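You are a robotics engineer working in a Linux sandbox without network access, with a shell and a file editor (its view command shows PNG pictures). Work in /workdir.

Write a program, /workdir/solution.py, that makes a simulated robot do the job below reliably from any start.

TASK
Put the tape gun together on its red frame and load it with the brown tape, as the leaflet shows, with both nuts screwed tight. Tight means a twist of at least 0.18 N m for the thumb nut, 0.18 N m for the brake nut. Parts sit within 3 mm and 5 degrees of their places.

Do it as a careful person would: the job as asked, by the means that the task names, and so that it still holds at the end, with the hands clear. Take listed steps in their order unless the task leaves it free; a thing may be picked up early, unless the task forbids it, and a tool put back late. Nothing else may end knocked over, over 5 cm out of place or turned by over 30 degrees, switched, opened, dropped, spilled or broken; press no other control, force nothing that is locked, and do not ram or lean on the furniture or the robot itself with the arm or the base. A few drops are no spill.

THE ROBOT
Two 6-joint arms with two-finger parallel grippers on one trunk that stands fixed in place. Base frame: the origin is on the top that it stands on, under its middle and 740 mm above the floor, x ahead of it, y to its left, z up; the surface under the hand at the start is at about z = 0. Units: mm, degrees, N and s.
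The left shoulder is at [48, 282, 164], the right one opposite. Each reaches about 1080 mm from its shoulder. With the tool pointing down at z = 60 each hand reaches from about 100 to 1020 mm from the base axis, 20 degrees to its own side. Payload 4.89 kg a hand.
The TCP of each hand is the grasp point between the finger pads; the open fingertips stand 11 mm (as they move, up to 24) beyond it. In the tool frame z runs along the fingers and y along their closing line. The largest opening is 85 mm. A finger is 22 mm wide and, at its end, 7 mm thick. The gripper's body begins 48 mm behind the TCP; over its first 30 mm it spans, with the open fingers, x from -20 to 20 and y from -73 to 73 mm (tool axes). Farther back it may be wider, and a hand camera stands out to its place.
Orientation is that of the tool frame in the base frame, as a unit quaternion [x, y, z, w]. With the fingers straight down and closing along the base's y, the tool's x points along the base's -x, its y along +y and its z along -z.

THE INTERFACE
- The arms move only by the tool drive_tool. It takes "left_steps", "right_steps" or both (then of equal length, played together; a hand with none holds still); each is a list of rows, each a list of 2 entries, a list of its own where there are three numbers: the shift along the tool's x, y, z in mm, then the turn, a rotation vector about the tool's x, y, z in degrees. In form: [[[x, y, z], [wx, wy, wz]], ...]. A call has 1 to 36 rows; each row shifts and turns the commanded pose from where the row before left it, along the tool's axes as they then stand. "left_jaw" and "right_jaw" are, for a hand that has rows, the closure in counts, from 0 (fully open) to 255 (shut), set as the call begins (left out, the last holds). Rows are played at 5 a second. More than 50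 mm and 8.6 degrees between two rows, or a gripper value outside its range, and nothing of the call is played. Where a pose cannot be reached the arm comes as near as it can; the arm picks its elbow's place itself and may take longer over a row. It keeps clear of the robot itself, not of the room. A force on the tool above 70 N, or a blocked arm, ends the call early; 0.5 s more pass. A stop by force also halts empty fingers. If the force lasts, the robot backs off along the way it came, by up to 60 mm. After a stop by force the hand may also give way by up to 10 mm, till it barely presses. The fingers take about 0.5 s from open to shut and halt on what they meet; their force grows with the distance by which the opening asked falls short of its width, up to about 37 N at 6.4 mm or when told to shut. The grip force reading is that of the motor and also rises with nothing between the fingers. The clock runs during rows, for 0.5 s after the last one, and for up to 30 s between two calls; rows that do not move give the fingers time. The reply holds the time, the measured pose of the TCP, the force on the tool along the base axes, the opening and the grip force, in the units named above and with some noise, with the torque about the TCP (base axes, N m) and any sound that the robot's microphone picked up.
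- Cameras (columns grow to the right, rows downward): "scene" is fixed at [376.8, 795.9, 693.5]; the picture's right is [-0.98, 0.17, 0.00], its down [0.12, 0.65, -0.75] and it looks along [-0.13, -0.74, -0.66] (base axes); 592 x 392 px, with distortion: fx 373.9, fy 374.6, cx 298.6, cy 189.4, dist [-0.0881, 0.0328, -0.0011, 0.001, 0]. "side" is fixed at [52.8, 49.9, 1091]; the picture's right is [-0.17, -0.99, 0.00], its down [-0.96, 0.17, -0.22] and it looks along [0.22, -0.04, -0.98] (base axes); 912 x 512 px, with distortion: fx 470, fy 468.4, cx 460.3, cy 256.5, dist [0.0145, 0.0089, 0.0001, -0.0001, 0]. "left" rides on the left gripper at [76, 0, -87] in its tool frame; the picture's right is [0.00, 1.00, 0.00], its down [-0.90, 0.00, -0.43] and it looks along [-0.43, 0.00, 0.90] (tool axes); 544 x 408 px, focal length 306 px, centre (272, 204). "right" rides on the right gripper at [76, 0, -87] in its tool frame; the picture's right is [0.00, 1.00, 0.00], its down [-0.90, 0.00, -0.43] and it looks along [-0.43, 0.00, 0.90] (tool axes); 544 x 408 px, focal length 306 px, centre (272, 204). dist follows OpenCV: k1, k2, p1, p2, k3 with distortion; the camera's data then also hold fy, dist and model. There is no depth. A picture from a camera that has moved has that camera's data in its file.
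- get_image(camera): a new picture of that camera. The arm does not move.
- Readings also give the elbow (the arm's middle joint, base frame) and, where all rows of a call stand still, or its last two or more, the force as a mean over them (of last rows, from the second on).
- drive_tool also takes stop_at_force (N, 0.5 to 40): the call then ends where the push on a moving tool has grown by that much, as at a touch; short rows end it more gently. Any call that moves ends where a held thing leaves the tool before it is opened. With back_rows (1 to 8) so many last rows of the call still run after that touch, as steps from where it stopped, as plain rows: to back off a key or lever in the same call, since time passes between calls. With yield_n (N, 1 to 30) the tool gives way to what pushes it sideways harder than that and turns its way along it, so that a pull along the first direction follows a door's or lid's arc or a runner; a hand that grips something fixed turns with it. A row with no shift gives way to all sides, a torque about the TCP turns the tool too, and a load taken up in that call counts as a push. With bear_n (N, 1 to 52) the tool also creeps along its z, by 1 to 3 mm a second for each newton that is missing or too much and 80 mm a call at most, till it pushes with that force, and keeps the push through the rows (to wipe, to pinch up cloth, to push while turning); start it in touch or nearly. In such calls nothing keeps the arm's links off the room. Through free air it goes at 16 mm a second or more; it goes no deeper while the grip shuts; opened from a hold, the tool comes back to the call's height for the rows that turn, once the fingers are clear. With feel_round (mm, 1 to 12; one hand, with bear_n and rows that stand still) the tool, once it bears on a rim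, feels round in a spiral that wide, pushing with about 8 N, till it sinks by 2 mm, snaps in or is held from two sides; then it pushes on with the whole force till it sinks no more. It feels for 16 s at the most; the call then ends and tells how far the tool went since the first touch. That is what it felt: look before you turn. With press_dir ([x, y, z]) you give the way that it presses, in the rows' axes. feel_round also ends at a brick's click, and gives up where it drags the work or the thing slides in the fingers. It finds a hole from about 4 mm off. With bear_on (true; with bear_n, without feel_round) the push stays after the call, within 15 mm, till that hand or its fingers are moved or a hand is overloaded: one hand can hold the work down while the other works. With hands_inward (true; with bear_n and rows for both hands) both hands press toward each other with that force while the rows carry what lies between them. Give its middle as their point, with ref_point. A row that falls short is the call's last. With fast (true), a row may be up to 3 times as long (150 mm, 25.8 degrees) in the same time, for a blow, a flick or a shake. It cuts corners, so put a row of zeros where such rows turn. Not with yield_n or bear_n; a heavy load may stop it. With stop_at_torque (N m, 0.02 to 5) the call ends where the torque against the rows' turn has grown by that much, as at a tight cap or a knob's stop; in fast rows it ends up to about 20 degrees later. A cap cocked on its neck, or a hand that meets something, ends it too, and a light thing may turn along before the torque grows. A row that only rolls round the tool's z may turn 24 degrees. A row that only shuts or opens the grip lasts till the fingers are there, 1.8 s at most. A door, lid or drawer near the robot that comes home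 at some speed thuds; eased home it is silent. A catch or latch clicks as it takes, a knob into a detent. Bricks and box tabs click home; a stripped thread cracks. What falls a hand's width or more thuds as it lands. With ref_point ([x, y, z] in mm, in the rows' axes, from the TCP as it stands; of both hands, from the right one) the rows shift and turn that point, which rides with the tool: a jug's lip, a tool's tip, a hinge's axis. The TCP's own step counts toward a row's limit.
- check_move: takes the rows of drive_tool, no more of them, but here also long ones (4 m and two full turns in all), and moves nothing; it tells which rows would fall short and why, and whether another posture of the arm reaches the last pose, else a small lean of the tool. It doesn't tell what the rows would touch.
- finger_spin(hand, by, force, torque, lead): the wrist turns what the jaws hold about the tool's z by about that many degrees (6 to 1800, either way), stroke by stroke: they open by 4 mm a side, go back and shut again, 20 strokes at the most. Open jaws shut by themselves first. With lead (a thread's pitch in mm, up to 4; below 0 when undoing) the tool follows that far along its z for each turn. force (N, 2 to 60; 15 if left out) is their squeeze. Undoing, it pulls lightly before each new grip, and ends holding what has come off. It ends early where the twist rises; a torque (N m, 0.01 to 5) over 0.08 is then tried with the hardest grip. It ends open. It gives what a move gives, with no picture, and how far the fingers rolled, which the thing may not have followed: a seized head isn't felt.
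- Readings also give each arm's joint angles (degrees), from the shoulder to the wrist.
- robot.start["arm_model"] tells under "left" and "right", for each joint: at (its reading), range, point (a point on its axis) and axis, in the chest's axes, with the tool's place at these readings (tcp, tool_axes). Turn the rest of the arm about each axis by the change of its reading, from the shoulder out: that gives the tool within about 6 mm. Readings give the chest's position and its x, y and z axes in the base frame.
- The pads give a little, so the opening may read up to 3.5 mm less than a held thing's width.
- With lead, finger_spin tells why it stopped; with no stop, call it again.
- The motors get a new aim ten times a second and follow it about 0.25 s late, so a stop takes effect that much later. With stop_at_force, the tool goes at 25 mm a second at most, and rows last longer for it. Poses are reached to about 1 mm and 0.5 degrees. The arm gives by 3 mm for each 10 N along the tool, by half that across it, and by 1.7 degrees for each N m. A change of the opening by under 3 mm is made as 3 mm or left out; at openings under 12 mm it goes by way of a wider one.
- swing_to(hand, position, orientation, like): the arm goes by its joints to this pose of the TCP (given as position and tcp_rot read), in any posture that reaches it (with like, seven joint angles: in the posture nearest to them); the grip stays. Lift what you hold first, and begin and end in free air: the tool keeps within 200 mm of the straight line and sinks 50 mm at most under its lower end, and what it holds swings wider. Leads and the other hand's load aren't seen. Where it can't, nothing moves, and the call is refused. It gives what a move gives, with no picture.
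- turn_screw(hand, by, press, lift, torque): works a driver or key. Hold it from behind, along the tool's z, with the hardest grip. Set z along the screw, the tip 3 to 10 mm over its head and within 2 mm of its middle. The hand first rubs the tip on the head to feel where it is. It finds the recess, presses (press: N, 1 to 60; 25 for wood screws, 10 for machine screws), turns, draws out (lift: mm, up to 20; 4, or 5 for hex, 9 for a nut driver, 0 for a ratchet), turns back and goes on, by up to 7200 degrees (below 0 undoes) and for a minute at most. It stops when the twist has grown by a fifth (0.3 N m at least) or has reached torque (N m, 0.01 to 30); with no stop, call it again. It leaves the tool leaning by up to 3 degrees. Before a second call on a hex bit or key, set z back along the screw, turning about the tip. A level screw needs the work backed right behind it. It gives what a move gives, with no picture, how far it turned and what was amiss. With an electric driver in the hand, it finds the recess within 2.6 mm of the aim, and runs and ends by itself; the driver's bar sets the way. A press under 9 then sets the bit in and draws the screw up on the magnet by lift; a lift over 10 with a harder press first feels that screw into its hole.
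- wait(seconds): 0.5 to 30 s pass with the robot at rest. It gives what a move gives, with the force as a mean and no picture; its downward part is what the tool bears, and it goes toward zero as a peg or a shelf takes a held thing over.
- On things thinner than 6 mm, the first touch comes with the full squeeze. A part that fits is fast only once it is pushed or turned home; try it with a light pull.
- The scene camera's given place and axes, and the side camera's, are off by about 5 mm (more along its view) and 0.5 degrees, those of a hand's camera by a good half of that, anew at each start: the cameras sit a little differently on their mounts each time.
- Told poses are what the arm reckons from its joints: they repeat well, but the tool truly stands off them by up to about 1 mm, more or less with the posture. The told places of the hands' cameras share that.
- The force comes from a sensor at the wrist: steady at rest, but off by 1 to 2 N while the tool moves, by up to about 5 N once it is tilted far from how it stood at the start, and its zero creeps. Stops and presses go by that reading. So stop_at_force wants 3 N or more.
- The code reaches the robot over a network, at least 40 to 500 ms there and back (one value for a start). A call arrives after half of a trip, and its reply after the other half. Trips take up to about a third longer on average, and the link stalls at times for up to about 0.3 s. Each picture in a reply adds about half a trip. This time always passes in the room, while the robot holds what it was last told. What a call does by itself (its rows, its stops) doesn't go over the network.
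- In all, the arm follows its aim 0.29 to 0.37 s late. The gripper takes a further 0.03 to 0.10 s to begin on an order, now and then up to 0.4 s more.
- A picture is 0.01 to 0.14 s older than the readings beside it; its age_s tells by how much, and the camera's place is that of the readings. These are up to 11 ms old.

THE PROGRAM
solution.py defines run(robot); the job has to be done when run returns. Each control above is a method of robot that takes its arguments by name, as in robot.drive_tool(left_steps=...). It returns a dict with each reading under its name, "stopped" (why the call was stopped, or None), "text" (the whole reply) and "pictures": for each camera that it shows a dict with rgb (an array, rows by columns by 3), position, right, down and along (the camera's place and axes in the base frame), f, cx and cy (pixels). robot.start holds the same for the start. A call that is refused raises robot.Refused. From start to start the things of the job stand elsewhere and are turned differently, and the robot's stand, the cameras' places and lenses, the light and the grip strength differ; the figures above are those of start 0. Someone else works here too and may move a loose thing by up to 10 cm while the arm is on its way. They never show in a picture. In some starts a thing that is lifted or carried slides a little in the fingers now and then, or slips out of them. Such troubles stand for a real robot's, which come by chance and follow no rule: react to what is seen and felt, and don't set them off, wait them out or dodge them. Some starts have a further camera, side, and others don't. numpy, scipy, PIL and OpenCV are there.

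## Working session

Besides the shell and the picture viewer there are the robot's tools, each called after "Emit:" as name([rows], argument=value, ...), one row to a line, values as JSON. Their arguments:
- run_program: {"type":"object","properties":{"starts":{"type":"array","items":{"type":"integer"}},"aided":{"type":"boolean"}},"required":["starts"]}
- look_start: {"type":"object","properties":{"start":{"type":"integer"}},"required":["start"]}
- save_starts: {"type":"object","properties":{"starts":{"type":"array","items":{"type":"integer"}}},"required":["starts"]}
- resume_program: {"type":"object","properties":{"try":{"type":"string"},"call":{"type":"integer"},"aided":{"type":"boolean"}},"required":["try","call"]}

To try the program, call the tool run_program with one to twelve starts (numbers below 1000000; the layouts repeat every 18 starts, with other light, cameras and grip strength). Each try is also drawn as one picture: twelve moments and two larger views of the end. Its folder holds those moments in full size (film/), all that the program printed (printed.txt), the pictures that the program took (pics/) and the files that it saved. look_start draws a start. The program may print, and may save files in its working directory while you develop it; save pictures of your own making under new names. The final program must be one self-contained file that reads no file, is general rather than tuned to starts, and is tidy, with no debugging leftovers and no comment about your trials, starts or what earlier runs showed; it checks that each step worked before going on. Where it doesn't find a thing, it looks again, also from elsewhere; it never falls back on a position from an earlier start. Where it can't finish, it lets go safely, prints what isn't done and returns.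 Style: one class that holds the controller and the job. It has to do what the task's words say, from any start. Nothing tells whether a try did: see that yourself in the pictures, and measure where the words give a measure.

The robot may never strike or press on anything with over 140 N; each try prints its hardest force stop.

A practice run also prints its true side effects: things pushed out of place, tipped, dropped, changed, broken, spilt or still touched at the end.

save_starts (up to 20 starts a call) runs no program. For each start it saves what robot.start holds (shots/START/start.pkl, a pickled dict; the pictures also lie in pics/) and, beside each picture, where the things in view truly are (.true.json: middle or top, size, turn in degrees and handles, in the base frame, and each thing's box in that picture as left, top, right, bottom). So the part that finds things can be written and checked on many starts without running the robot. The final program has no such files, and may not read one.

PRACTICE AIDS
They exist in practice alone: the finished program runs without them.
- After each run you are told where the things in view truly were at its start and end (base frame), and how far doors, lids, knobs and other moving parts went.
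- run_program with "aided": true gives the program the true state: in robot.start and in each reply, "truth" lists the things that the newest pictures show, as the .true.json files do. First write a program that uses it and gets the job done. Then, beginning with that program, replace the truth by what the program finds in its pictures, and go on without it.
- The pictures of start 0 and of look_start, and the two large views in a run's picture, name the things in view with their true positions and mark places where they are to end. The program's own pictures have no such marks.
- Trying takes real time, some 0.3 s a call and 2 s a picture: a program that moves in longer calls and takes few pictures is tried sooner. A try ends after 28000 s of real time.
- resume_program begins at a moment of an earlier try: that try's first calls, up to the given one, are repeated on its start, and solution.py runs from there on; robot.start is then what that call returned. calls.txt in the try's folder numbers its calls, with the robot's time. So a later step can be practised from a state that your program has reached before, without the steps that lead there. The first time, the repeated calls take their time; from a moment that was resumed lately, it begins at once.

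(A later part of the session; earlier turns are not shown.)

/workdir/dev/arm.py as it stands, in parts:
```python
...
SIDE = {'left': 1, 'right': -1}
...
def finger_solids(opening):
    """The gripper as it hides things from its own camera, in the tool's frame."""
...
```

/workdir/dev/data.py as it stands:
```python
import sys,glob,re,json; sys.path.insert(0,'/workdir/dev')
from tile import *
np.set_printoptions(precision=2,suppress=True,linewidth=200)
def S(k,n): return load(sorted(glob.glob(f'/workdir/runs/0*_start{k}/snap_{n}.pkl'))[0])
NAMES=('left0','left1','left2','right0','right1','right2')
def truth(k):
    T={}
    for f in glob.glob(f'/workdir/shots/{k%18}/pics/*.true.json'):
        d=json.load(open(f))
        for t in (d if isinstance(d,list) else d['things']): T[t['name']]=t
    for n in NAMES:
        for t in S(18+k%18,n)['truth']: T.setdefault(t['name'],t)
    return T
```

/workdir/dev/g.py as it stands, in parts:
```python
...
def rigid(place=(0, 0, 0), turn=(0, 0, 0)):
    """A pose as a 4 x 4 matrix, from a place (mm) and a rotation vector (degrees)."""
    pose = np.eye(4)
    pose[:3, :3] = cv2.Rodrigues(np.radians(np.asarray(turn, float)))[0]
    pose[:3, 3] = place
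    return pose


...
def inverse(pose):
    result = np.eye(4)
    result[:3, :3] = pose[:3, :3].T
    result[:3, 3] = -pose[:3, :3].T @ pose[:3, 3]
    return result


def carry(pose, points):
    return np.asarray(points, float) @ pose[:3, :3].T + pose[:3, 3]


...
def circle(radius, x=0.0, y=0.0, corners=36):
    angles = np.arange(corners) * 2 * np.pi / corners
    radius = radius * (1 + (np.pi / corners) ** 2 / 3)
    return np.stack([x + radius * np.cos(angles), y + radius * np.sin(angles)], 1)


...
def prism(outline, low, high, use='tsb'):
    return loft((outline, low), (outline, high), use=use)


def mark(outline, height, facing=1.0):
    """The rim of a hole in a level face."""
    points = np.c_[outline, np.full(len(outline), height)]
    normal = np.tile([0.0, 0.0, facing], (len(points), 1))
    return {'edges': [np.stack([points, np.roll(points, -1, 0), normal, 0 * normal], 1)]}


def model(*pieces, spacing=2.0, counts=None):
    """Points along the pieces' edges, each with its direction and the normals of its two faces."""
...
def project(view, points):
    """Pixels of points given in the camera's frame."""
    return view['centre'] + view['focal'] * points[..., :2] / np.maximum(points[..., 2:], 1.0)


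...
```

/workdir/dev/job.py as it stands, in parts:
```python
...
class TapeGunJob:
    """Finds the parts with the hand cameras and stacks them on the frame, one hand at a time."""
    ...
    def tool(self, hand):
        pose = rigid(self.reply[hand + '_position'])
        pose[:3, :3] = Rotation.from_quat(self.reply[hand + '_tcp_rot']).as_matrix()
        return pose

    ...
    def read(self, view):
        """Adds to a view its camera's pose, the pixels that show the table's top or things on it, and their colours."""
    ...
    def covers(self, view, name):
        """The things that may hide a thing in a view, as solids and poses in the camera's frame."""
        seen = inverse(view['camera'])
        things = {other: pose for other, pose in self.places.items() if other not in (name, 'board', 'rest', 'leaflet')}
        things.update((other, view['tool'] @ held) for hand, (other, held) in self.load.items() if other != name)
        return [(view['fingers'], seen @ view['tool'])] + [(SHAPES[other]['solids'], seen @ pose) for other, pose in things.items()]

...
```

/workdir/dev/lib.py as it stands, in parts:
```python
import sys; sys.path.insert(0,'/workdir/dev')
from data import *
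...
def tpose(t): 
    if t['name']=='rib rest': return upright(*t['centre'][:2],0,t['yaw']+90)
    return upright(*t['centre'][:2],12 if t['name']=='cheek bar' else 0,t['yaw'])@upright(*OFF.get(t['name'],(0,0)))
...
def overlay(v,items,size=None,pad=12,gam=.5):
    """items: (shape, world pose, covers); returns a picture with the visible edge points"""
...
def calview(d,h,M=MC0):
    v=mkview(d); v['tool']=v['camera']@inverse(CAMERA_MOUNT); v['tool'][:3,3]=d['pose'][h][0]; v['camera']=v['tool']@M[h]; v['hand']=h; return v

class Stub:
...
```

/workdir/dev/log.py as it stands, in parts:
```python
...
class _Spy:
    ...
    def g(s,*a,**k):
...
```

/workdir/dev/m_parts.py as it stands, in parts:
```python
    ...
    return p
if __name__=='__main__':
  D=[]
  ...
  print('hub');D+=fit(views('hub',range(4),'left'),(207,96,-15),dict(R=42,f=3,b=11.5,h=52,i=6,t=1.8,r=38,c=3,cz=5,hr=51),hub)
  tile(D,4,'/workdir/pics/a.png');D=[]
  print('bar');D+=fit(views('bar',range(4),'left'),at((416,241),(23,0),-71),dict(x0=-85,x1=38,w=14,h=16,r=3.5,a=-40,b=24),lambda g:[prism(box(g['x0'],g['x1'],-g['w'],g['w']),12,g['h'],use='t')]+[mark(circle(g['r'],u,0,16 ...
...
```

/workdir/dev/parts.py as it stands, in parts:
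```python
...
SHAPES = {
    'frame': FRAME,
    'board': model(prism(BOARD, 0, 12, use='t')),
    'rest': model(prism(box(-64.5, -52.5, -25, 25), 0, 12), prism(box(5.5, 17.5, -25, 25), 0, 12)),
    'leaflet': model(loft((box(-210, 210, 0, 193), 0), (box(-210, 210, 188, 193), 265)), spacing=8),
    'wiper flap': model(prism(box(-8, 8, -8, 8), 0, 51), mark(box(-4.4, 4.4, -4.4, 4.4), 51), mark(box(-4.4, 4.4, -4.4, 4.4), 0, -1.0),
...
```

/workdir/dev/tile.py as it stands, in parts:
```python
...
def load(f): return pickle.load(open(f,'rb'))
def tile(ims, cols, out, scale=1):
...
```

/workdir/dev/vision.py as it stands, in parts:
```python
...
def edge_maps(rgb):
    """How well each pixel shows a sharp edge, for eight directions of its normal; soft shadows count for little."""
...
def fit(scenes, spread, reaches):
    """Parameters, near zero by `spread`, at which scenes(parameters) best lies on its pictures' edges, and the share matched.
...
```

```bash
cd /workdir; cut -c1-210 runs/011_start18/log.txt | grep -v "travel\|note " | sed -n 20,130p
```

```text
  85   141   look v018 left <376.8 -11.4 194.8 y119.9 t14.9> w85.3
  85   141   best_fit pistol grip [8] [5] (8 8 0.40 0.10 0.10 12) -> (<495.8 423.0 0.1 y-104.9 t0.0> 1.39)
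  85   141 find pistol grip [8] -> (<495.8 423.0 0.1 y-104.9 t0.0> 1.39)
  85   141   best_fit cheek bar [8] [5] (8 8 0.40 0.10 0.10 12) -> (<424.1 218.0 13.4 y-70.8 t0.0> 1.77)
  85   141 find cheek bar [8] -> (<424.1 218.0 13.4 y-70.8 t0.0> 1.77)
  85   141   best_fit parcel tape [8] (<340.6 -231.6 0.0 y0.0 t0.0>) (8 8 0.40 0.10 0.10 12) -> (<340.5 -230.4 1.1 y0.3 t0.0> 1.68)
  85   141 find parcel tape [8] -> (<340.5 -230.4 1.1 y0.3 t0.0> 1.68)
  85   141   best_fit tape hub [8] [5] (8 8 0.40 0.10 0.10 12) -> (<207.7 96.5 1.8 y74.6 t0.1> 1.79)
  85   141 find tape hub [8] -> (<207.7 96.5 1.8 y74.6 t0.1> 1.79)
  85   141   best_fit wiper flap [8] [5] (8 8 0.40 0.10 0.10 12) -> (<169.9 223.2 1.2 y-54.9 t0.1> 1.44)
  85   141 find wiper flap [8] -> (<169.9 223.2 1.2 y-54.9 t0.1> 1.44)
  85   141   best_fit pressure roller [8] [5] (8 8 0.40 0.10 0.10 12) -> (<284.9 186.8 0.3 y-4.1 t0.0> 1.58)
  85   141 find pressure roller [8] -> (<284.9 186.8 0.3 y-4.1 t0.0> 1.58)
  85   141   best_fit brake nut [8] (<324.6 -378.8 0.0 y0.0 t0.0>) (8 8 0.40 0.10 0.10 12) -> (<323.6 -376.7 0.1 y-2.2 t0.0> 1.47)
  85   141 find brake nut [8] -> (<323.6 -376.7 0.1 y-2.2 t0.0> 1.47)
  85   141   best_fit brake disc [8] [4] (8 8 0.40 0.10 0.10 12) -> (<228.4 -349.9 0.4 y-1.9 t0.0> 1.68)
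  85   141 find brake disc [8] -> (<228.4 -349.9 0.4 y-1.9 t0.0> 1.68)
  85   141   best_fit thumb nut [8] [5] (8 8 0.40 0.10 0.10 12) -> (<225.4 -199.2 0.1 y1.9 t0.0> 1.62)
  85   141 find thumb nut [8] -> (<225.4 -199.2 0.1 y1.9 t0.0> 1.62)
  85   141 install wiper flap ...
  85   141   approach wiper flap False ...
  85   141     choose wiper flap False -> {hand:right grasp:<0.0 0.0 46.0 y90.0 t0.0> opening:38 place:<337.8 65.0 17.0 y-90.2 t0.3> final:True}
  95   182     look v019 right <169.4 223.2 111.8 y35.0 t0.3> w85.3
  95   182       best_fit wiper flap (view) (<169.9 223.2 1.2 y-54.9 t0.1> <205.5 249.4 1.3 y125.1 t0.1>) (8 8 0.40 0.10 0.10 12) -> (<170.2 223.9 1.4 y-55.4 t0.0> 1.47)
  95   182         best_fit wiper flap (view) [4] (8 8 0.40 0.10 0.10 12) -> (<171.0 223.7 0.2 y-59.8 t0.0> 1.12)
  95   182       find wiper flap (view) -> (<171.0 223.7 0.2 y-59.8 t0.0> 1.12)
  95   182     sight wiper flap view -> True
  95   182   approach wiper flap False -> {hand:right grasp:<0.0 0.0 46.0 y90.0 t0.0> opening:38 place:<337.8 65.0 17.0 y-90.2 t0.3> final:True}
  95   182   pick_up wiper flap {hand:right grasp:<0.0 0.0 46.0 y90.0 t0.0> opening:38 place:<337.8 65.0 17.0 y-90.2 t0.3> final:True} ...
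  99   193     lower right <170.2 223.9 47.4 y34.6 t0.0> -> -0.18
 101   198   put_on_pin wiper flap right <0.0 0.0 0.0 y0.0 t0.0> ...
 105   204     look v020 right <337.7 64.7 129.0 y-0.5 t0.3> w16.1
 105   204     check_load right view -> None
 105   204       in hand: shift [ 0.1 -0.  -0.3] turn [0.2 0.5 0.2]
 107   210     lower right <338.8 65.2 61.3 y0.0 t0.9> -> 2.29
 109   215     let_go right wiper flap -> None
 109   215   inspect wiper flap right ...
 114   223     look v021 right <339.9 65.1 132.1 y0.0 t0.8> w84.8
 114   223     best_fit wiper flap (view) (<338.5 65.4 17.8 y-90.2 t0.3> <339.8 65.4 18.0 y-90.2 t0.4>) (1 1 3 1.50 1.50 4) -> (<338.6 65.4 20.4 y-89.3 t0.3> 1.35)
 114   223   inspect wiper flap right -> 2.63
 114   223 install pressure roller ...
 114   223   approach pressure roller False ...
 114   223     choose pressure roller False -> {hand:right grasp:<0.0 0.0 45.6 y60.0 t0.0> opening:50 place:<338.6 32.4 17.9 y30.1 t0.3> final:True}
 119   231     look v022 right <284.9 186.9 110.3 y55.8 t0.2> w84.8
 119   231       best_fit pressure roller (view) (<284.9 186.8 0.3 y-4.1 t0.0>) (8 8 0.40 0.10 0.10 12) -> (<285.6 188.1 0.5 y0.8 t0.0> 1.52)
 119   231         best_fit pressure roller (view) (<285.9 188.9 0.0 y0.0 t0.0> <233.6 111.2 0.0 y0.0 t0.0>) (8 8 0.40 0.10 0.10 12) -> (<285.7 188.2 0.3 y-0.1 t0.0> 1.53)
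 119   231       find pressure roller (view) -> (<285.7 188.2 0.3 y-0.1 t0.0> 1.53)
 119   231     sight pressure roller view -> True
 119   231   approach pressure roller False -> {hand:right grasp:<0.0 0.0 45.6 y60.0 t0.0> opening:50 place:<338.6 32.4 17.9 y30.1 t0.3> final:True}
 119   231   pick_up pressure roller {hand:right grasp:<0.0 0.0 45.6 y60.0 t0.0> opening:50 place:<338.6 32.4 17.9 y30.1 t0.3> final:True} ...
 123   241     lower right <285.6 188.1 46.0 y55.9 t0.0> -> 0.66
 125   246   put_on_pin pressure roller right <0.0 0.0 0.0 y120.0 t0.0> ...
 129   252     look v023 right <339.3 33.2 140.0 y90.3 t0.2> w26.8
 129   252     check_load right view -> None
 129   252       in hand: shift [ 0.3 -0.1 -1.3] turn [-0.1 -0.   0. ]
 131   260     lower right <338.6 33.8 61.6 y89.7 t0.2> -> 1.26
 133   263     let_go right pressure roller -> None
 133   263   inspect pressure roller right ...
 137   270     look v024 right <338.6 33.3 131.1 y89.8 t0.2> w84.5
 137   270     best_fit pressure roller (view) (<338.9 32.5 17.8 y29.8 t0.2> <339.2 32.6 17.8 y29.8 t0.4>) (1 1 3 1.50 1.50 4) -> (<339.1 32.7 17.9 y29.9 t0.6> 1.57)
 137   270   inspect pressure roller right -> 0.16
 137   270 install pistol grip ...
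 137   270   approach pistol grip False ...
 137   270     choose pistol grip False -> {hand:left grasp:<21.0 -48.0 28.6 y102.5 t0.0> opening:61 place:<338.7 -7.5 25.8 y-90.3 t0.2> final:True}
 145   287     look v025 left <443.6 414.6 104.2 y-2.5 t0.2> w85.3
 145   287       best_fit pistol grip (view) (<495.8 423.0 0.1 y-104.9 t0.0> <382.2 412.4 0.1 y75.1 t0.0>) (8 8 0.40 0.10 0.10 12) -> (<494.9 422.9 0.9 y-103.9 t0.1> 1.42)
 145   287         best_fit pistol grip (view) [4] (8 8 0.40 0.10 0.10 12) -> (<494.8 422.9 1.1 y-103.9 t0.1> 1.44)
 145   287       find pistol grip (view) -> (<494.8 422.9 1.1 y-103.9 t0.1> 1.44)
 145   287     sight pistol grip view -> True
 145   287   approach pistol grip False -> {hand:left grasp:<21.0 -48.0 28.6 y102.5 t0.0> opening:61 place:<338.7 -7.5 25.8 y-90.3 t0.2> final:True}
 145   287   pick_up pistol grip {hand:left grasp:<21.0 -48.0 28.6 y102.5 t0.0> opening:61 place:<338.7 -7.5 25.8 y-90.3 t0.2> final:True} ...
 149   298     lower left <443.3 414.1 29.5 y-1.4 t0.1> -> 0.11
 151   303   put_on_pin pistol grip left <0.0 0.0 0.0 y0.0 t0.0> ...
 155   313     look v026 left <291.3 -28.2 132.3 y12.2 t0.1> w39.3
 155   313     check_load left view -> None
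 155   313       in hand: shift [ 0.9 -0.2 -0.9] turn [-0.1 -2.  -0. ]
 158   316     look v027 left <291.5 -28.4 123.1 y12.2 t1.9> w39.3
 158   316     check_load left view -> None
 158   316       in hand: shift [ 0.4 -0.   0.1] turn [-0.1  2.2 -0.3]
 161   319     look v028 left <292.6 -28.9 124.0 y12.2 t0.2> w39.3
 161   319     check_load left view -> None
 161   319       in hand: shift [ 0.  -0.  -0.3] turn [-0. -0. -0.]
 163   324    ! drive_tool left [290.1, -28.9, 95.4] F[0.1, 0.2, -0.6] w39.3 stopped in row 12 (left hand): the force on the tool changed by as much as was asked; the commanded pose now lies on the row's line, 
 163   324     lower left <290.8 -28.7 51.8 y12.1 t0.0> -> 43.60
 166   328     look v029 left <291.6 -28.7 127.4 y12.1 t0.2> w39.3
 166   328     check_load left view -> None
 166   328       in hand: shift [-0.6  0.1 -1.9] turn [ 0.1 -7.1  0. ]
 169   331     look v030 left <291.7 -28.8 120.9 y12.1 t7.1> w39.3
 169   331     check_load left view -> None
 169   331       in hand: shift [-0.1  0.   0.9] turn [ 0.  -2.3 -0.3]
 172   334     look v031 left <291.0 -29.1 121.2 y11.7 t9.6> w39.3
 172   334     check_load left view -> None
 172   334       in hand: shift [ 0.1 -0.   0. ] turn [ 0.   0.2 -0. ]
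 174   342     lower left <291.1 -28.7 49.7 y11.6 t9.1> -> 1.86
 176   346     let_go left pistol grip -> None
 176   346   inspect pistol grip left ...
 180   353     look v032 left <291.6 -27.8 131.0 y11.7 t9.2> w85.3
 180   353     best_fit pistol grip (view) (<337.0 -8.0 25.5 y-90.2 t0.2> <337.9 -7.6 25.9 y-90.2 t0.1>) (1 1 3 1.50 1.50 4) -> (<335.5 -7.9 26.7 y-90.5 t0.5> 1.57)
 180   353   inspect pistol grip left -> 1.19
 180   353 install cheek bar ...
 180   353   approach cheek bar False ...
 180   353     choose cheek bar False -> {hand:right grasp:<-17.9 -0.0 19.0 y180.0 t24.0> opening:50 place:<336.8 -8.0 69.5 y-90.5 t0.2> final:True}
 187   368     look v033 right <417.4 234.5 104.6 y109.3 t23.9> w84.5
 187   368       best_fit cheek bar (view) (<424.1 218.0 13.4 y-70.8 t0.0> <408.7 262.4 13.4 y109.2 t0.0>) (8 8 0.40 0.10 0.10 12) -> (<424.1 218.7 14.0 y-70.8 t0.0> 1.62)
 187   368         best_fit cheek bar (view) [4] (8 8 0.40 0.10 0.10 12) -> (<424.0 219.0 13.6 y-70.8 t0.1> 1.61)
 187   368       find cheek bar (view) -> (<424.0 219.0 13.6 y-70.8 t0.1> 1.61)
 187   368     sight cheek bar view -> True
 187   368   approach cheek bar False -> {hand:right grasp:<-17.9 -0.0 19.0 y180.0 t24.0> opening:50 place:<336.8 -8.0 69.5 y-90.5 t0.2> final:True}
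 187   368   pick_up cheek bar {hand:right grasp:<-17.9 -0.0 19.0 y180.0 t24.0> opening:50 place:<336.8 -8.0 69.5 y-90.5 t0.2> final:True} ...
 191   379     lower right <418.2 235.6 33.0 y109.2 t24.0> -> 0.58
 193   384   put_on_pin cheek bar right <0.0 0.0 0.0 y0.0 t0.0> ...
```

```bash
cd /workdir; cut -c1-250 runs/011_start18/log.txt | grep -v "travel\|note \|best_fit\|check_load\|approach" | sed -n '/put_on_pin cheek/,$p' | head -60; grep -n "calibrate\|look v0[01]" runs/011_start18/log.txt | head -22 | cut -c1-110
```

```text
 193   384   put_on_pin cheek bar right <0.0 0.0 0.0 y0.0 t0.0> ...
 197   390     look v034 right <336.5 9.5 123.5 y89.5 t23.9> w28.1
 197   390       in hand: shift [-0.1  0.   0.1] turn [-0.1  0.1 -0. ]
 199   395     lower right <337.8 9.1 88.1 y89.6 t24.0> -> 1.61
 201   399     let_go right cheek bar -> None
 201   399   inspect cheek bar right ...
 205   405     look v035 right <337.9 9.2 133.3 y89.5 t24.1> w84.8
 205   405   inspect cheek bar right -> 0.59
 205   405 install thumb nut ...
 205   405     choose thumb nut False -> {hand:left grasp:<0.0 0.0 26.6 y-60.0 t0.0> opening:50 place:<337.6 -8.2 74.5 y14.5 t0.2> final:True}
 213   426     look v036 left <225.2 -199.3 105.0 y-58.2 t0.1> w85.3
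 213   426       find thumb nut (view) -> (<224.5 -199.6 0.1 y2.6 t0.0> 1.57)
 213   426     sight thumb nut view -> True
 213   426   pick_up thumb nut {hand:left grasp:<0.0 0.0 26.6 y-60.0 t0.0> opening:50 place:<337.6 -8.2 74.5 y14.5 t0.2> final:True} ...
 217   437     lower left <224.5 -199.6 26.7 y-58.1 t0.0> -> -0.02
 219   442   put_on_pin thumb nut left <0.0 0.0 0.0 y105.0 t0.0> ...
 224   450     look v037 left <337.8 -8.5 131.4 y-45.4 t0.3> w28.1
 224   450       in hand: shift [-3.6 -0.   3. ] turn [ 0.  -5.7 -0. ]
 227   453     look v038 left <335.7 -7.6 127.2 y-45.8 t5.7> w28.1
 227   453       in hand: shift [-1.2 -0.1  1.4] turn [-0.2  0.1 -0. ]
 229   457    ! drive_tool left [335.6, -6.6, 113.0] F[-0.1, -0.3, 0.4] w28.1 stopped in row 8 (left hand): the force on the tool changed by as much as was asked; the commanded pose now lies on the row's line, as far along as the tool got
 229   457     lower left <334.9 -6.6 104.1 y-45.9 t5.5> -> 8.91
 231   461     let_go left thumb nut -> None
 231   461   screw_down thumb nut left ...
 233   465    ! finger_spin left [335.3, -6.6, 113.9] F[0.0, -0.1, 0.1] w0.0 fingers rolled: 0.0 / stopped: the jaws are shut, and hold nothing
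 233   465   screw_down thumb nut left RAISED it does not tighten
 233   465   recover  ...
 235   469     choose thumb nut False -> {hand:left grasp:<0.0 0.0 26.6 y-75.0 t0.0> opening:50 place:<336.4 -8.1 74.2 y29.4 t0.2> final:True}
 240   476     look v039 left <336.3 -8.1 157.4 y-60.4 t0.2> w85.3
 240   476       find thumb nut (view) -> (None 0.00)
 240   476     sight thumb nut view -> False
 240   476   recover  ...
 241   478   search thumb nut ...
 245   485     look v040 left <390.4 269.4 449.9 y-0.0 t0.2> w85.3
 249   489     look v041 left <431.2 273.5 450.0 y-0.0 t25.0> w85.3
 253   495     look v042 left <400.8 60.1 449.7 y-0.1 t15.1> w85.3
 259   502     look v043 left <170.2 81.5 449.9 y-0.0 t24.9> w84.8
 263   508     look v044 right <390.3 -268.4 450.0 y0.3 t0.2> w84.8
 267   512     look v045 right <431.4 -273.0 450.2 y0.1 t25.0> w84.8
 271   518     look v046 right <400.2 -59.5 450.6 y0.1 t14.8> w84.8
 277   526     look v047 right <170.2 -80.6 450.1 y0.1 t24.8> w84.8
 277   526     find thumb nut [8] -> (<145.0 56.9 -0.5 y15.9 t0.0> 1.21)
 277   526     choose thumb nut False -> {hand:left grasp:<0.0 0.0 26.6 y-150.0 t0.0> opening:50 place:<336.4 -8.1 74.2 y104.4 t0.2> final:True}
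 284   542     look v048 left <144.5 56.6 104.9 y-134.1 t0.2> w84.8
 284   542       find thumb nut (view) -> (<145.2 58.1 -0.1 y-1.1 t0.0> 1.10)
 284   542     sight thumb nut view -> True
 284   542   pick_up thumb nut {hand:left grasp:<0.0 0.0 26.6 y-150.0 t0.0> opening:50 place:<336.4 -8.1 74.2 y104.4 t0.2> final:True} ...
 288   554     lower left <145.2 58.1 26.5 y-134.1 t0.0> -> 0.29
 290   559   put_on_pin thumb nut left <0.0 0.0 0.0 y-165.0 t0.0> ...
 294   567     look v049 left <335.9 -7.3 130.9 y-45.5 t0.4> w27.3
 294   567       in hand: shift [-4.7  0.1  7.2] turn [ 0.1 -2.8  0. ]
 297   570     look v050 left <333.8 -5.2 130.4 y-45.5 t2.3> w27.3
 297   570       in hand: shift [-0.6 -0.   0.8] turn [ 0.1 -0.7  0. ]
 299   574    ! drive_tool left [333.1, -5.9, 113.2] F[0.3, -0.3, 1.0] w27.3 stopped in row 9 (left hand): the force on the tool changed by as much as was asked; the commanded pose now lies on the row's line, as far along as the tool got
 299   574     lower left <333.4 -5.8 107.6 y-45.4 t3.2> -> 5.59
 301   578     let_go left thumb nut -> None
 301   578   screw_down thumb nut left ...
 303   582    ! finger_spin left [333.0, -5.8, 114.1] F[-0.3, -0.5, 0.0] w0.0 fingers rolled: 0.0 / stopped: the jaws are shut, and hold nothing
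 303   582   screw_down thumb nut left RAISED it does not tighten
 303   582   recover  ...
4:   8    10 look v001 left <389.1 268.5 449.8 y-0.1 t0.1> w85.3
6:  12    14 look v002 left <430.5 272.7 450.8 y-0.1 t24.8> w85.3
8:  16    20 look v003 left <400.5 59.2 449.8 y-0.1 t15.1> w85.3
10:  20    25 look v004 left <169.7 80.8 449.4 y0.0 t24.8> w85.3
12:  24    28 look v005 right <389.3 -268.5 450.1 y0.0 t0.1> w85.3
14:  28    32 look v006 right <430.9 -273.1 449.8 y0.0 t25.0> w85.3
16:  32    38 look v007 right <400.1 -59.6 450.0 y-0.1 t15.0> w85.3
19:  38    47 look v008 right <169.9 -81.0 448.9 y-0.1 t24.9> w85.3
20:  38    47 calibrate right [4] ...
23:  44    62   look v009 right <377.9 14.3 196.5 y-119.9 t14.7> w85.3
25:  48    68   look v010 right <356.5 10.0 196.4 y-39.9 t14.9> w85.3
27:  52    76   look v011 right <385.8 13.9 196.0 y40.3 t0.3> w85.3
29:  56    83   look v012 right <377.4 -14.6 196.1 y120.2 t14.7> w85.3
31:  60    90   look v013 right <384.8 5.3 196.2 y-159.9 t15.0> w85.3
32:  60    90 calibrate left [4] ...
35:  69   114   look v014 left <383.7 -2.9 194.8 y160.0 t14.9> w85.3
37:  73   120   look v015 left <376.7 17.4 195.0 y-120.2 t15.1> w85.3
39:  77   128   look v016 left <385.2 -11.5 194.3 y-40.1 t0.2> w85.3
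41:  81   135   look v017 left <355.8 -8.5 194.6 y40.1 t14.8> w85.3
43:  85   141   look v018 left <376.8 -11.4 194.8 y119.9 t14.9> w85.3
76:  95   182     look v019 right <169.4 223.2 111.8 y35.0 t0.3> w85.3
```

```bash
cd /workdir; cut -c1-200 runs/011_start18/log.txt | grep -v "travel\|note \|best_fit\|check_load\|approach\|450.\|449.\|pick_up\|choose" | sed -n '/^ 303 .*recover/,$p' | head -40
cat > /tmp/w.py <<'E'
import sys; sys.path.insert(0,'/workdir/dev')
from lib import *
def restore(run,n):
    d=load(glob.glob(f'/workdir/runs/{run}*/v{int(n):03d}.pkl')[0]); j=TapeGunJob(Stub())
    j.places,j.load,j.mount,j.edges,j.done,j.reply=d['places'],d['load'],d['mount'],d['edges'],d['done'],d['reply']
    j.aim={h:j.tool(h) for h in SIDE}
    v=d['view']; v['image']=cv2.GaussianBlur(v['rgb'].astype(np.float32),(0,0),0.6)/50; v['edges']=edge_maps(v['rgb']); j.truth={t['name']:t for t in d['truth'] or []}
    return j,j.read(v)
def items(j,v):
    L=[(n,v['tool']@h) for n,h in j.load.values()]+[(n,p) for n,p in j.places.items() if n not in('leaflet','board','rest')]
    return [(SHAPES[n],p,j.covers(v,n)) for n,p in L]
if __name__=='__main__':
    mode,cols=sys.argv[1],int(sys.argv[2]); out=[]
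    for a in sys.argv[3:]:
        if ':' in a: run,a=a.split(':')
        j,v=restore(run,a)
        im=overlay(v,[]) if mode=='raw' else overlay(v,items(j,v)) if mode=='full' else overlay(v,items(j,v)[:1],400,45)
        cv2.putText(im,a,(4,16),0,.6,(255,255,0),1); out.append(im)
    tile(out,cols,'/workdir/pics/a.png')
E
python3 /tmp/w.py zoom 3 011:37 38 49 23 34 26
```

```text
 303   582   recover  ...
 310   593     look v051 left <335.6 -8.6 153.9 y-60.4 t0.2> w84.8
 310   593       find thumb nut (view) -> (None 0.00)
 310   593     sight thumb nut view -> False
 310   593   recover  ...
 311   596   search thumb nut ...
 334   629     look v056 right <389.8 -268.5 451.0 y0.1 t0.1> w84.8
 348   647     find thumb nut [8] -> (<37.3 74.1 0.2 y2.3 t0.0> 1.16)
 355   664     look v060 left <38.3 75.0 105.0 y-117.7 t14.9> w84.8
 355   664       find thumb nut (view) -> (<37.0 73.6 -0.0 y-3.8 t0.0> 1.04)
 355   664     sight thumb nut view -> True
 359   675     lower left <37.2 73.9 28.8 y-117.7 t15.0> -> 0.23
 361   680   put_down thumb nut left <160.0 -40.0 0.0 y-30.0 t0.0> ...
 365   686     look v061 left <160.5 -39.8 103.1 y-150.1 t15.0> w26.8
 365   686       in hand: shift [-1.4  0.1  1.4] turn [ 0.  2. -0.]
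 367   694    ! drive_tool left [163.8, -38.2, 29.1] F[-0.5, -1.5, 0.4] w26.8 stopped in row 23 (left hand): the force on the tool changed by as much as was asked; the commanded pose now lies on the r
 367   694     lower left <163.3 -37.9 25.8 y-149.9 t17.2> -> 3.31
 369   698     let_go left thumb nut -> None
 375   708     look v062 left <160.8 -39.9 105.1 y-165.2 t0.4> w84.8
 375   708       find thumb nut (view) -> (<164.3 -38.2 -0.2 y-12.0 t0.0> 1.04)
 375   708     sight thumb nut view -> True
 379   719     lower left <164.3 -38.2 26.3 y-165.2 t0.0> -> 0.67
 381   724   put_on_pin thumb nut left <0.0 0.0 0.0 y-180.0 t0.0> ...
 386   735     look v063 left <335.4 -8.6 131.1 y-45.6 t0.2> w28.1
 386   735       in hand: shift [-1.3  0.1  2.5] turn [0. 2. 0.]
 389   738     look v064 left <333.6 -7.2 126.2 y-45.2 t2.3> w28.1
 389   738       in hand: shift [-0.7 -0.1  0.8] turn [-0.  -1.3 -0. ]
 391   743     lower left <334.4 -6.5 103.2 y-45.4 t1.0> -> -0.37
 393   746     let_go left thumb nut -> None
 393   746   screw_down thumb nut left ...
 395   769    ! finger_spin left [336.1, -7.7, 107.3] F[0.2, -0.1, 0.6] w16.1 fingers rolled: 150.0 / stopped: the grip shut on nothing
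 395   769   screw_down thumb nut left RAISED it does not tighten
 395   769   recover  ...
 402   780     look v065 left <335.8 -7.4 150.5 y-45.1 t0.4> w85.3
 402   780       find thumb nut (view) -> (None 0.00)
 402   780     sight thumb nut view -> False
 402   780   recover  ...
 403   783   search thumb nut ...
 441   836     find thumb nut [8] -> (<-144.3 -2.6 0.0 y0.5 t0.0> 1.04)
 445   846   recover  ...
```

View /workdir/pics/a.png

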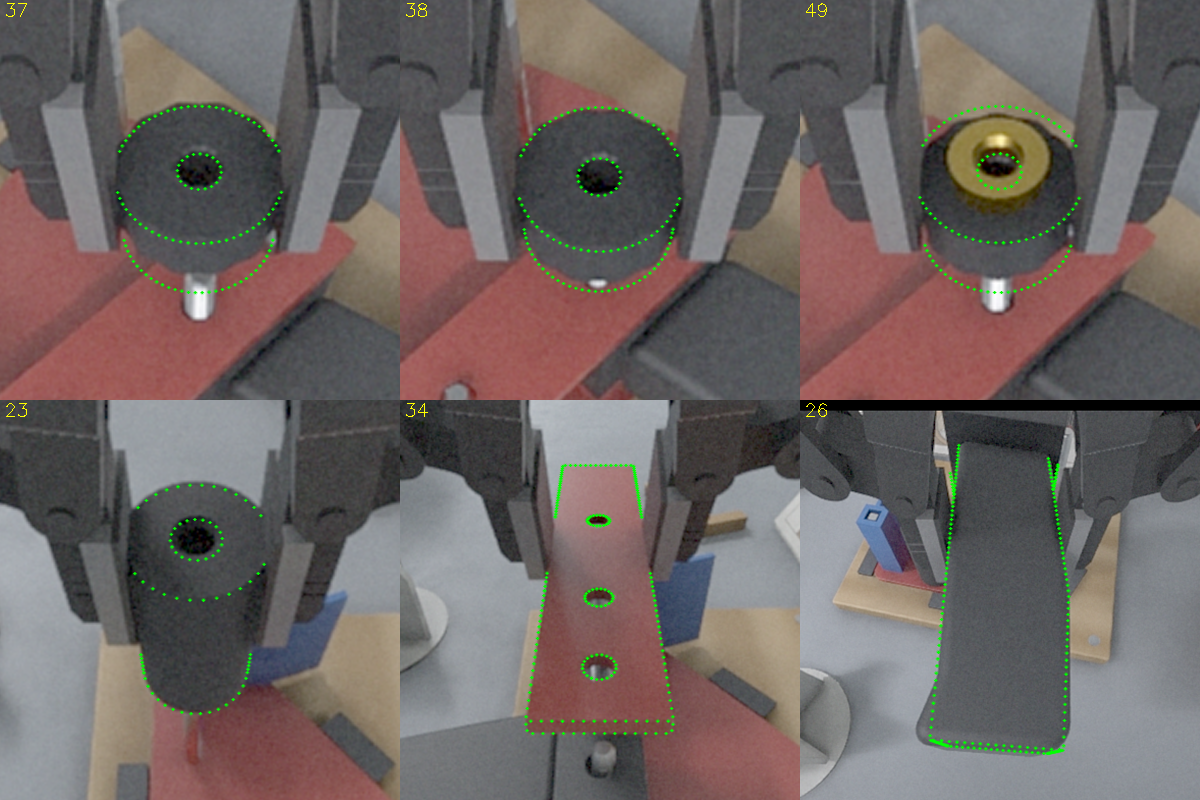

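```bash
cd /workdir; cat > /tmp/m.py <<'E'
import sys; sys.path.insert(0,'/tmp')
from w import *
out=[]
for n,f,ks in (('thumb nut','thumbnut',3),('brake nut','brakenut',3),('brake disc','brakedisc',2)):
    for k in range(ks):
        v=calview(load(f'/workdir/runs/004_start0/snap_{f}_{k}.pkl'),'right')
        c=project(v,carry(inverse(v['camera'])@tpose(TT[0][n]),(0,0,8))); s=4
        im=cv2.warpAffine((255*(v['rgb']/255.)**.5).astype(np.uint8),np.array([[s,0,150-s*c[0]],[0,s,150-s*c[1]]]),(300,300),flags=cv2.INTER_CUBIC); out.append(im[::-1,::-1])
for vn in (48,60,62,65):
    j,v=restore('011',vn); P=j.places['thumb nut']
    c=project(v,carry(inverse(v['camera'])@P,(0,0,8))); s=3.5
    out.append(cv2.warpAffine((255*(v['rgb']/255.)**.5).astype(np.uint8),np.array([[s,0,150-s*c[0]],[0,s,150-s*c[1]]]),(300,300),flags=cv2.INTER_CUBIC)[::-1,::-1])
tile(out,4,'/workdir/pics/a.png')
E
python3 /tmp/m.py
```

```text
(no output)
```

View /workdir/pics/a.png

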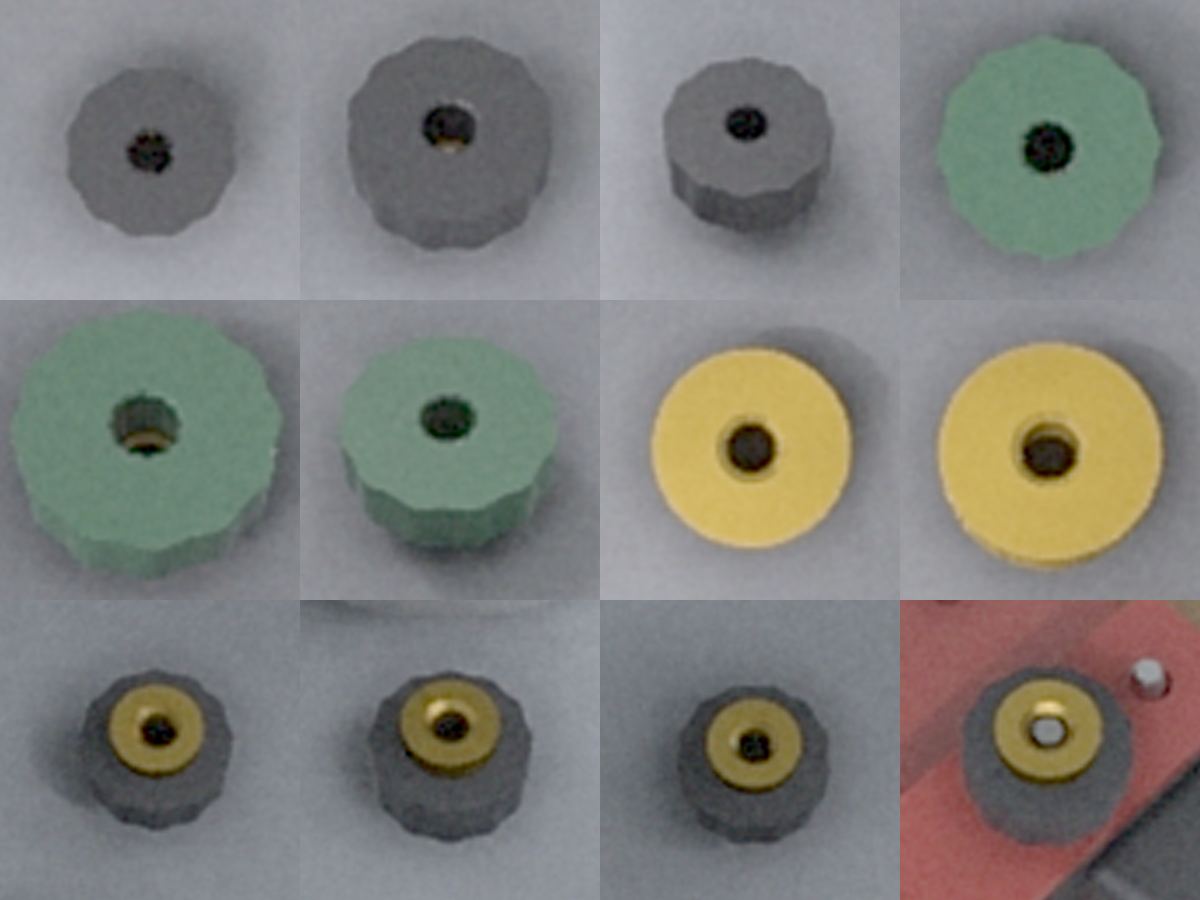

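```bash
cd /workdir; cat > /tmp/m.py <<'E'
import sys; sys.path.insert(0,'/tmp')
from w import *
def nut(g): return [prism(circle(g['r']),g['lo'],g['h']),prism(circle(g['b'],corners=24),0,g['lo'],use='sb'),mark(circle(g['i'],corners=20),g['h']),mark(circle(g['j'],corners=20),0,-1.)]
def disc(g): return [prism(circle(g['r']),0,g['h']),mark(circle(g['i'],corners=20),g['h'])]
out=[]
def dofit(fn,G,groups):
    keys=list(G); cnt=model(*fn(G),spacing=1.5)['counts']; n=len(groups)
    def scenes(x):
        sh=model(*fn({k:G[k]+a for k,a in zip(keys,x[2*n:])}),counts=cnt)
        return [(v,sh,inverse(v['camera'])@rigid((*x[2*i:2*i+2],0))@P,[(finger_solids(85),inverse(v['camera'])@v['tool'])]) for i,(V,P) in enumerate(groups) for v in V]
    x,m=fit(scenes,[2]*2*n+[.4]*len(keys),(6,5,4,4,3,3,2,2,1.5)); print(round(m,2),{k:round(float(G[k]+a),2) for k,a in zip(keys,x[2*n:])})
    out.extend(overlay(v,[(sh,v['camera']@at,cov)],260) for v,sh,at,cov in scenes(x))
def C(f,ks,h='right'): return [calview(load(f'/workdir/runs/004_start0/snap_{f}_{k}.pkl'),h) for k in range(ks)]
UP=rigid((0,0,16),(180,0,0))
dofit(nut,dict(r=13.8,lo=5.5,h=16,b=8,i=3.5,j=4),[(C('thumbnut',3),tpose(TT[0]['thumb nut']))]+[([restore('011',n)[1]],rigid(p)@UP) for n,p in((48,(145.2,58.1,0)),(62,(163.3,-38.2,0)))])
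dofit(nut,dict(r=17.8,lo=5.5,h=16,b=10,i=4.5,j=5),[(C('brakenut',3),tpose(TT[0]['brake nut']))])
dofit(disc,dict(r=16,h=10,i=5.6),[(C('brakedisc',2),tpose(TT[0]['brake disc']))])
dofit(disc,dict(r=14,h=51,i=4.5),[(C('roller',4,'left'),tpose(TT[0]['pressure roller']))])
tile(out,5,'/workdir/pics/a.png')
E
python3 /tmp/m.py
```

```text
0.87 {'r': 13.77, 'lo': 5.3, 'h': 15.51, 'b': 8.2, 'i': 3.56, 'j': 2.94}
0.8 {'r': 17.6, 'lo': 5.38, 'h': 16.0, 'b': 10.0, 'i': 4.57, 'j': 5.0}
0.87 {'r': 16.11, 'h': 9.11, 'i': 4.4}
0.93 {'r': 13.9, 'h': 51.24, 'i': 5.02}
```

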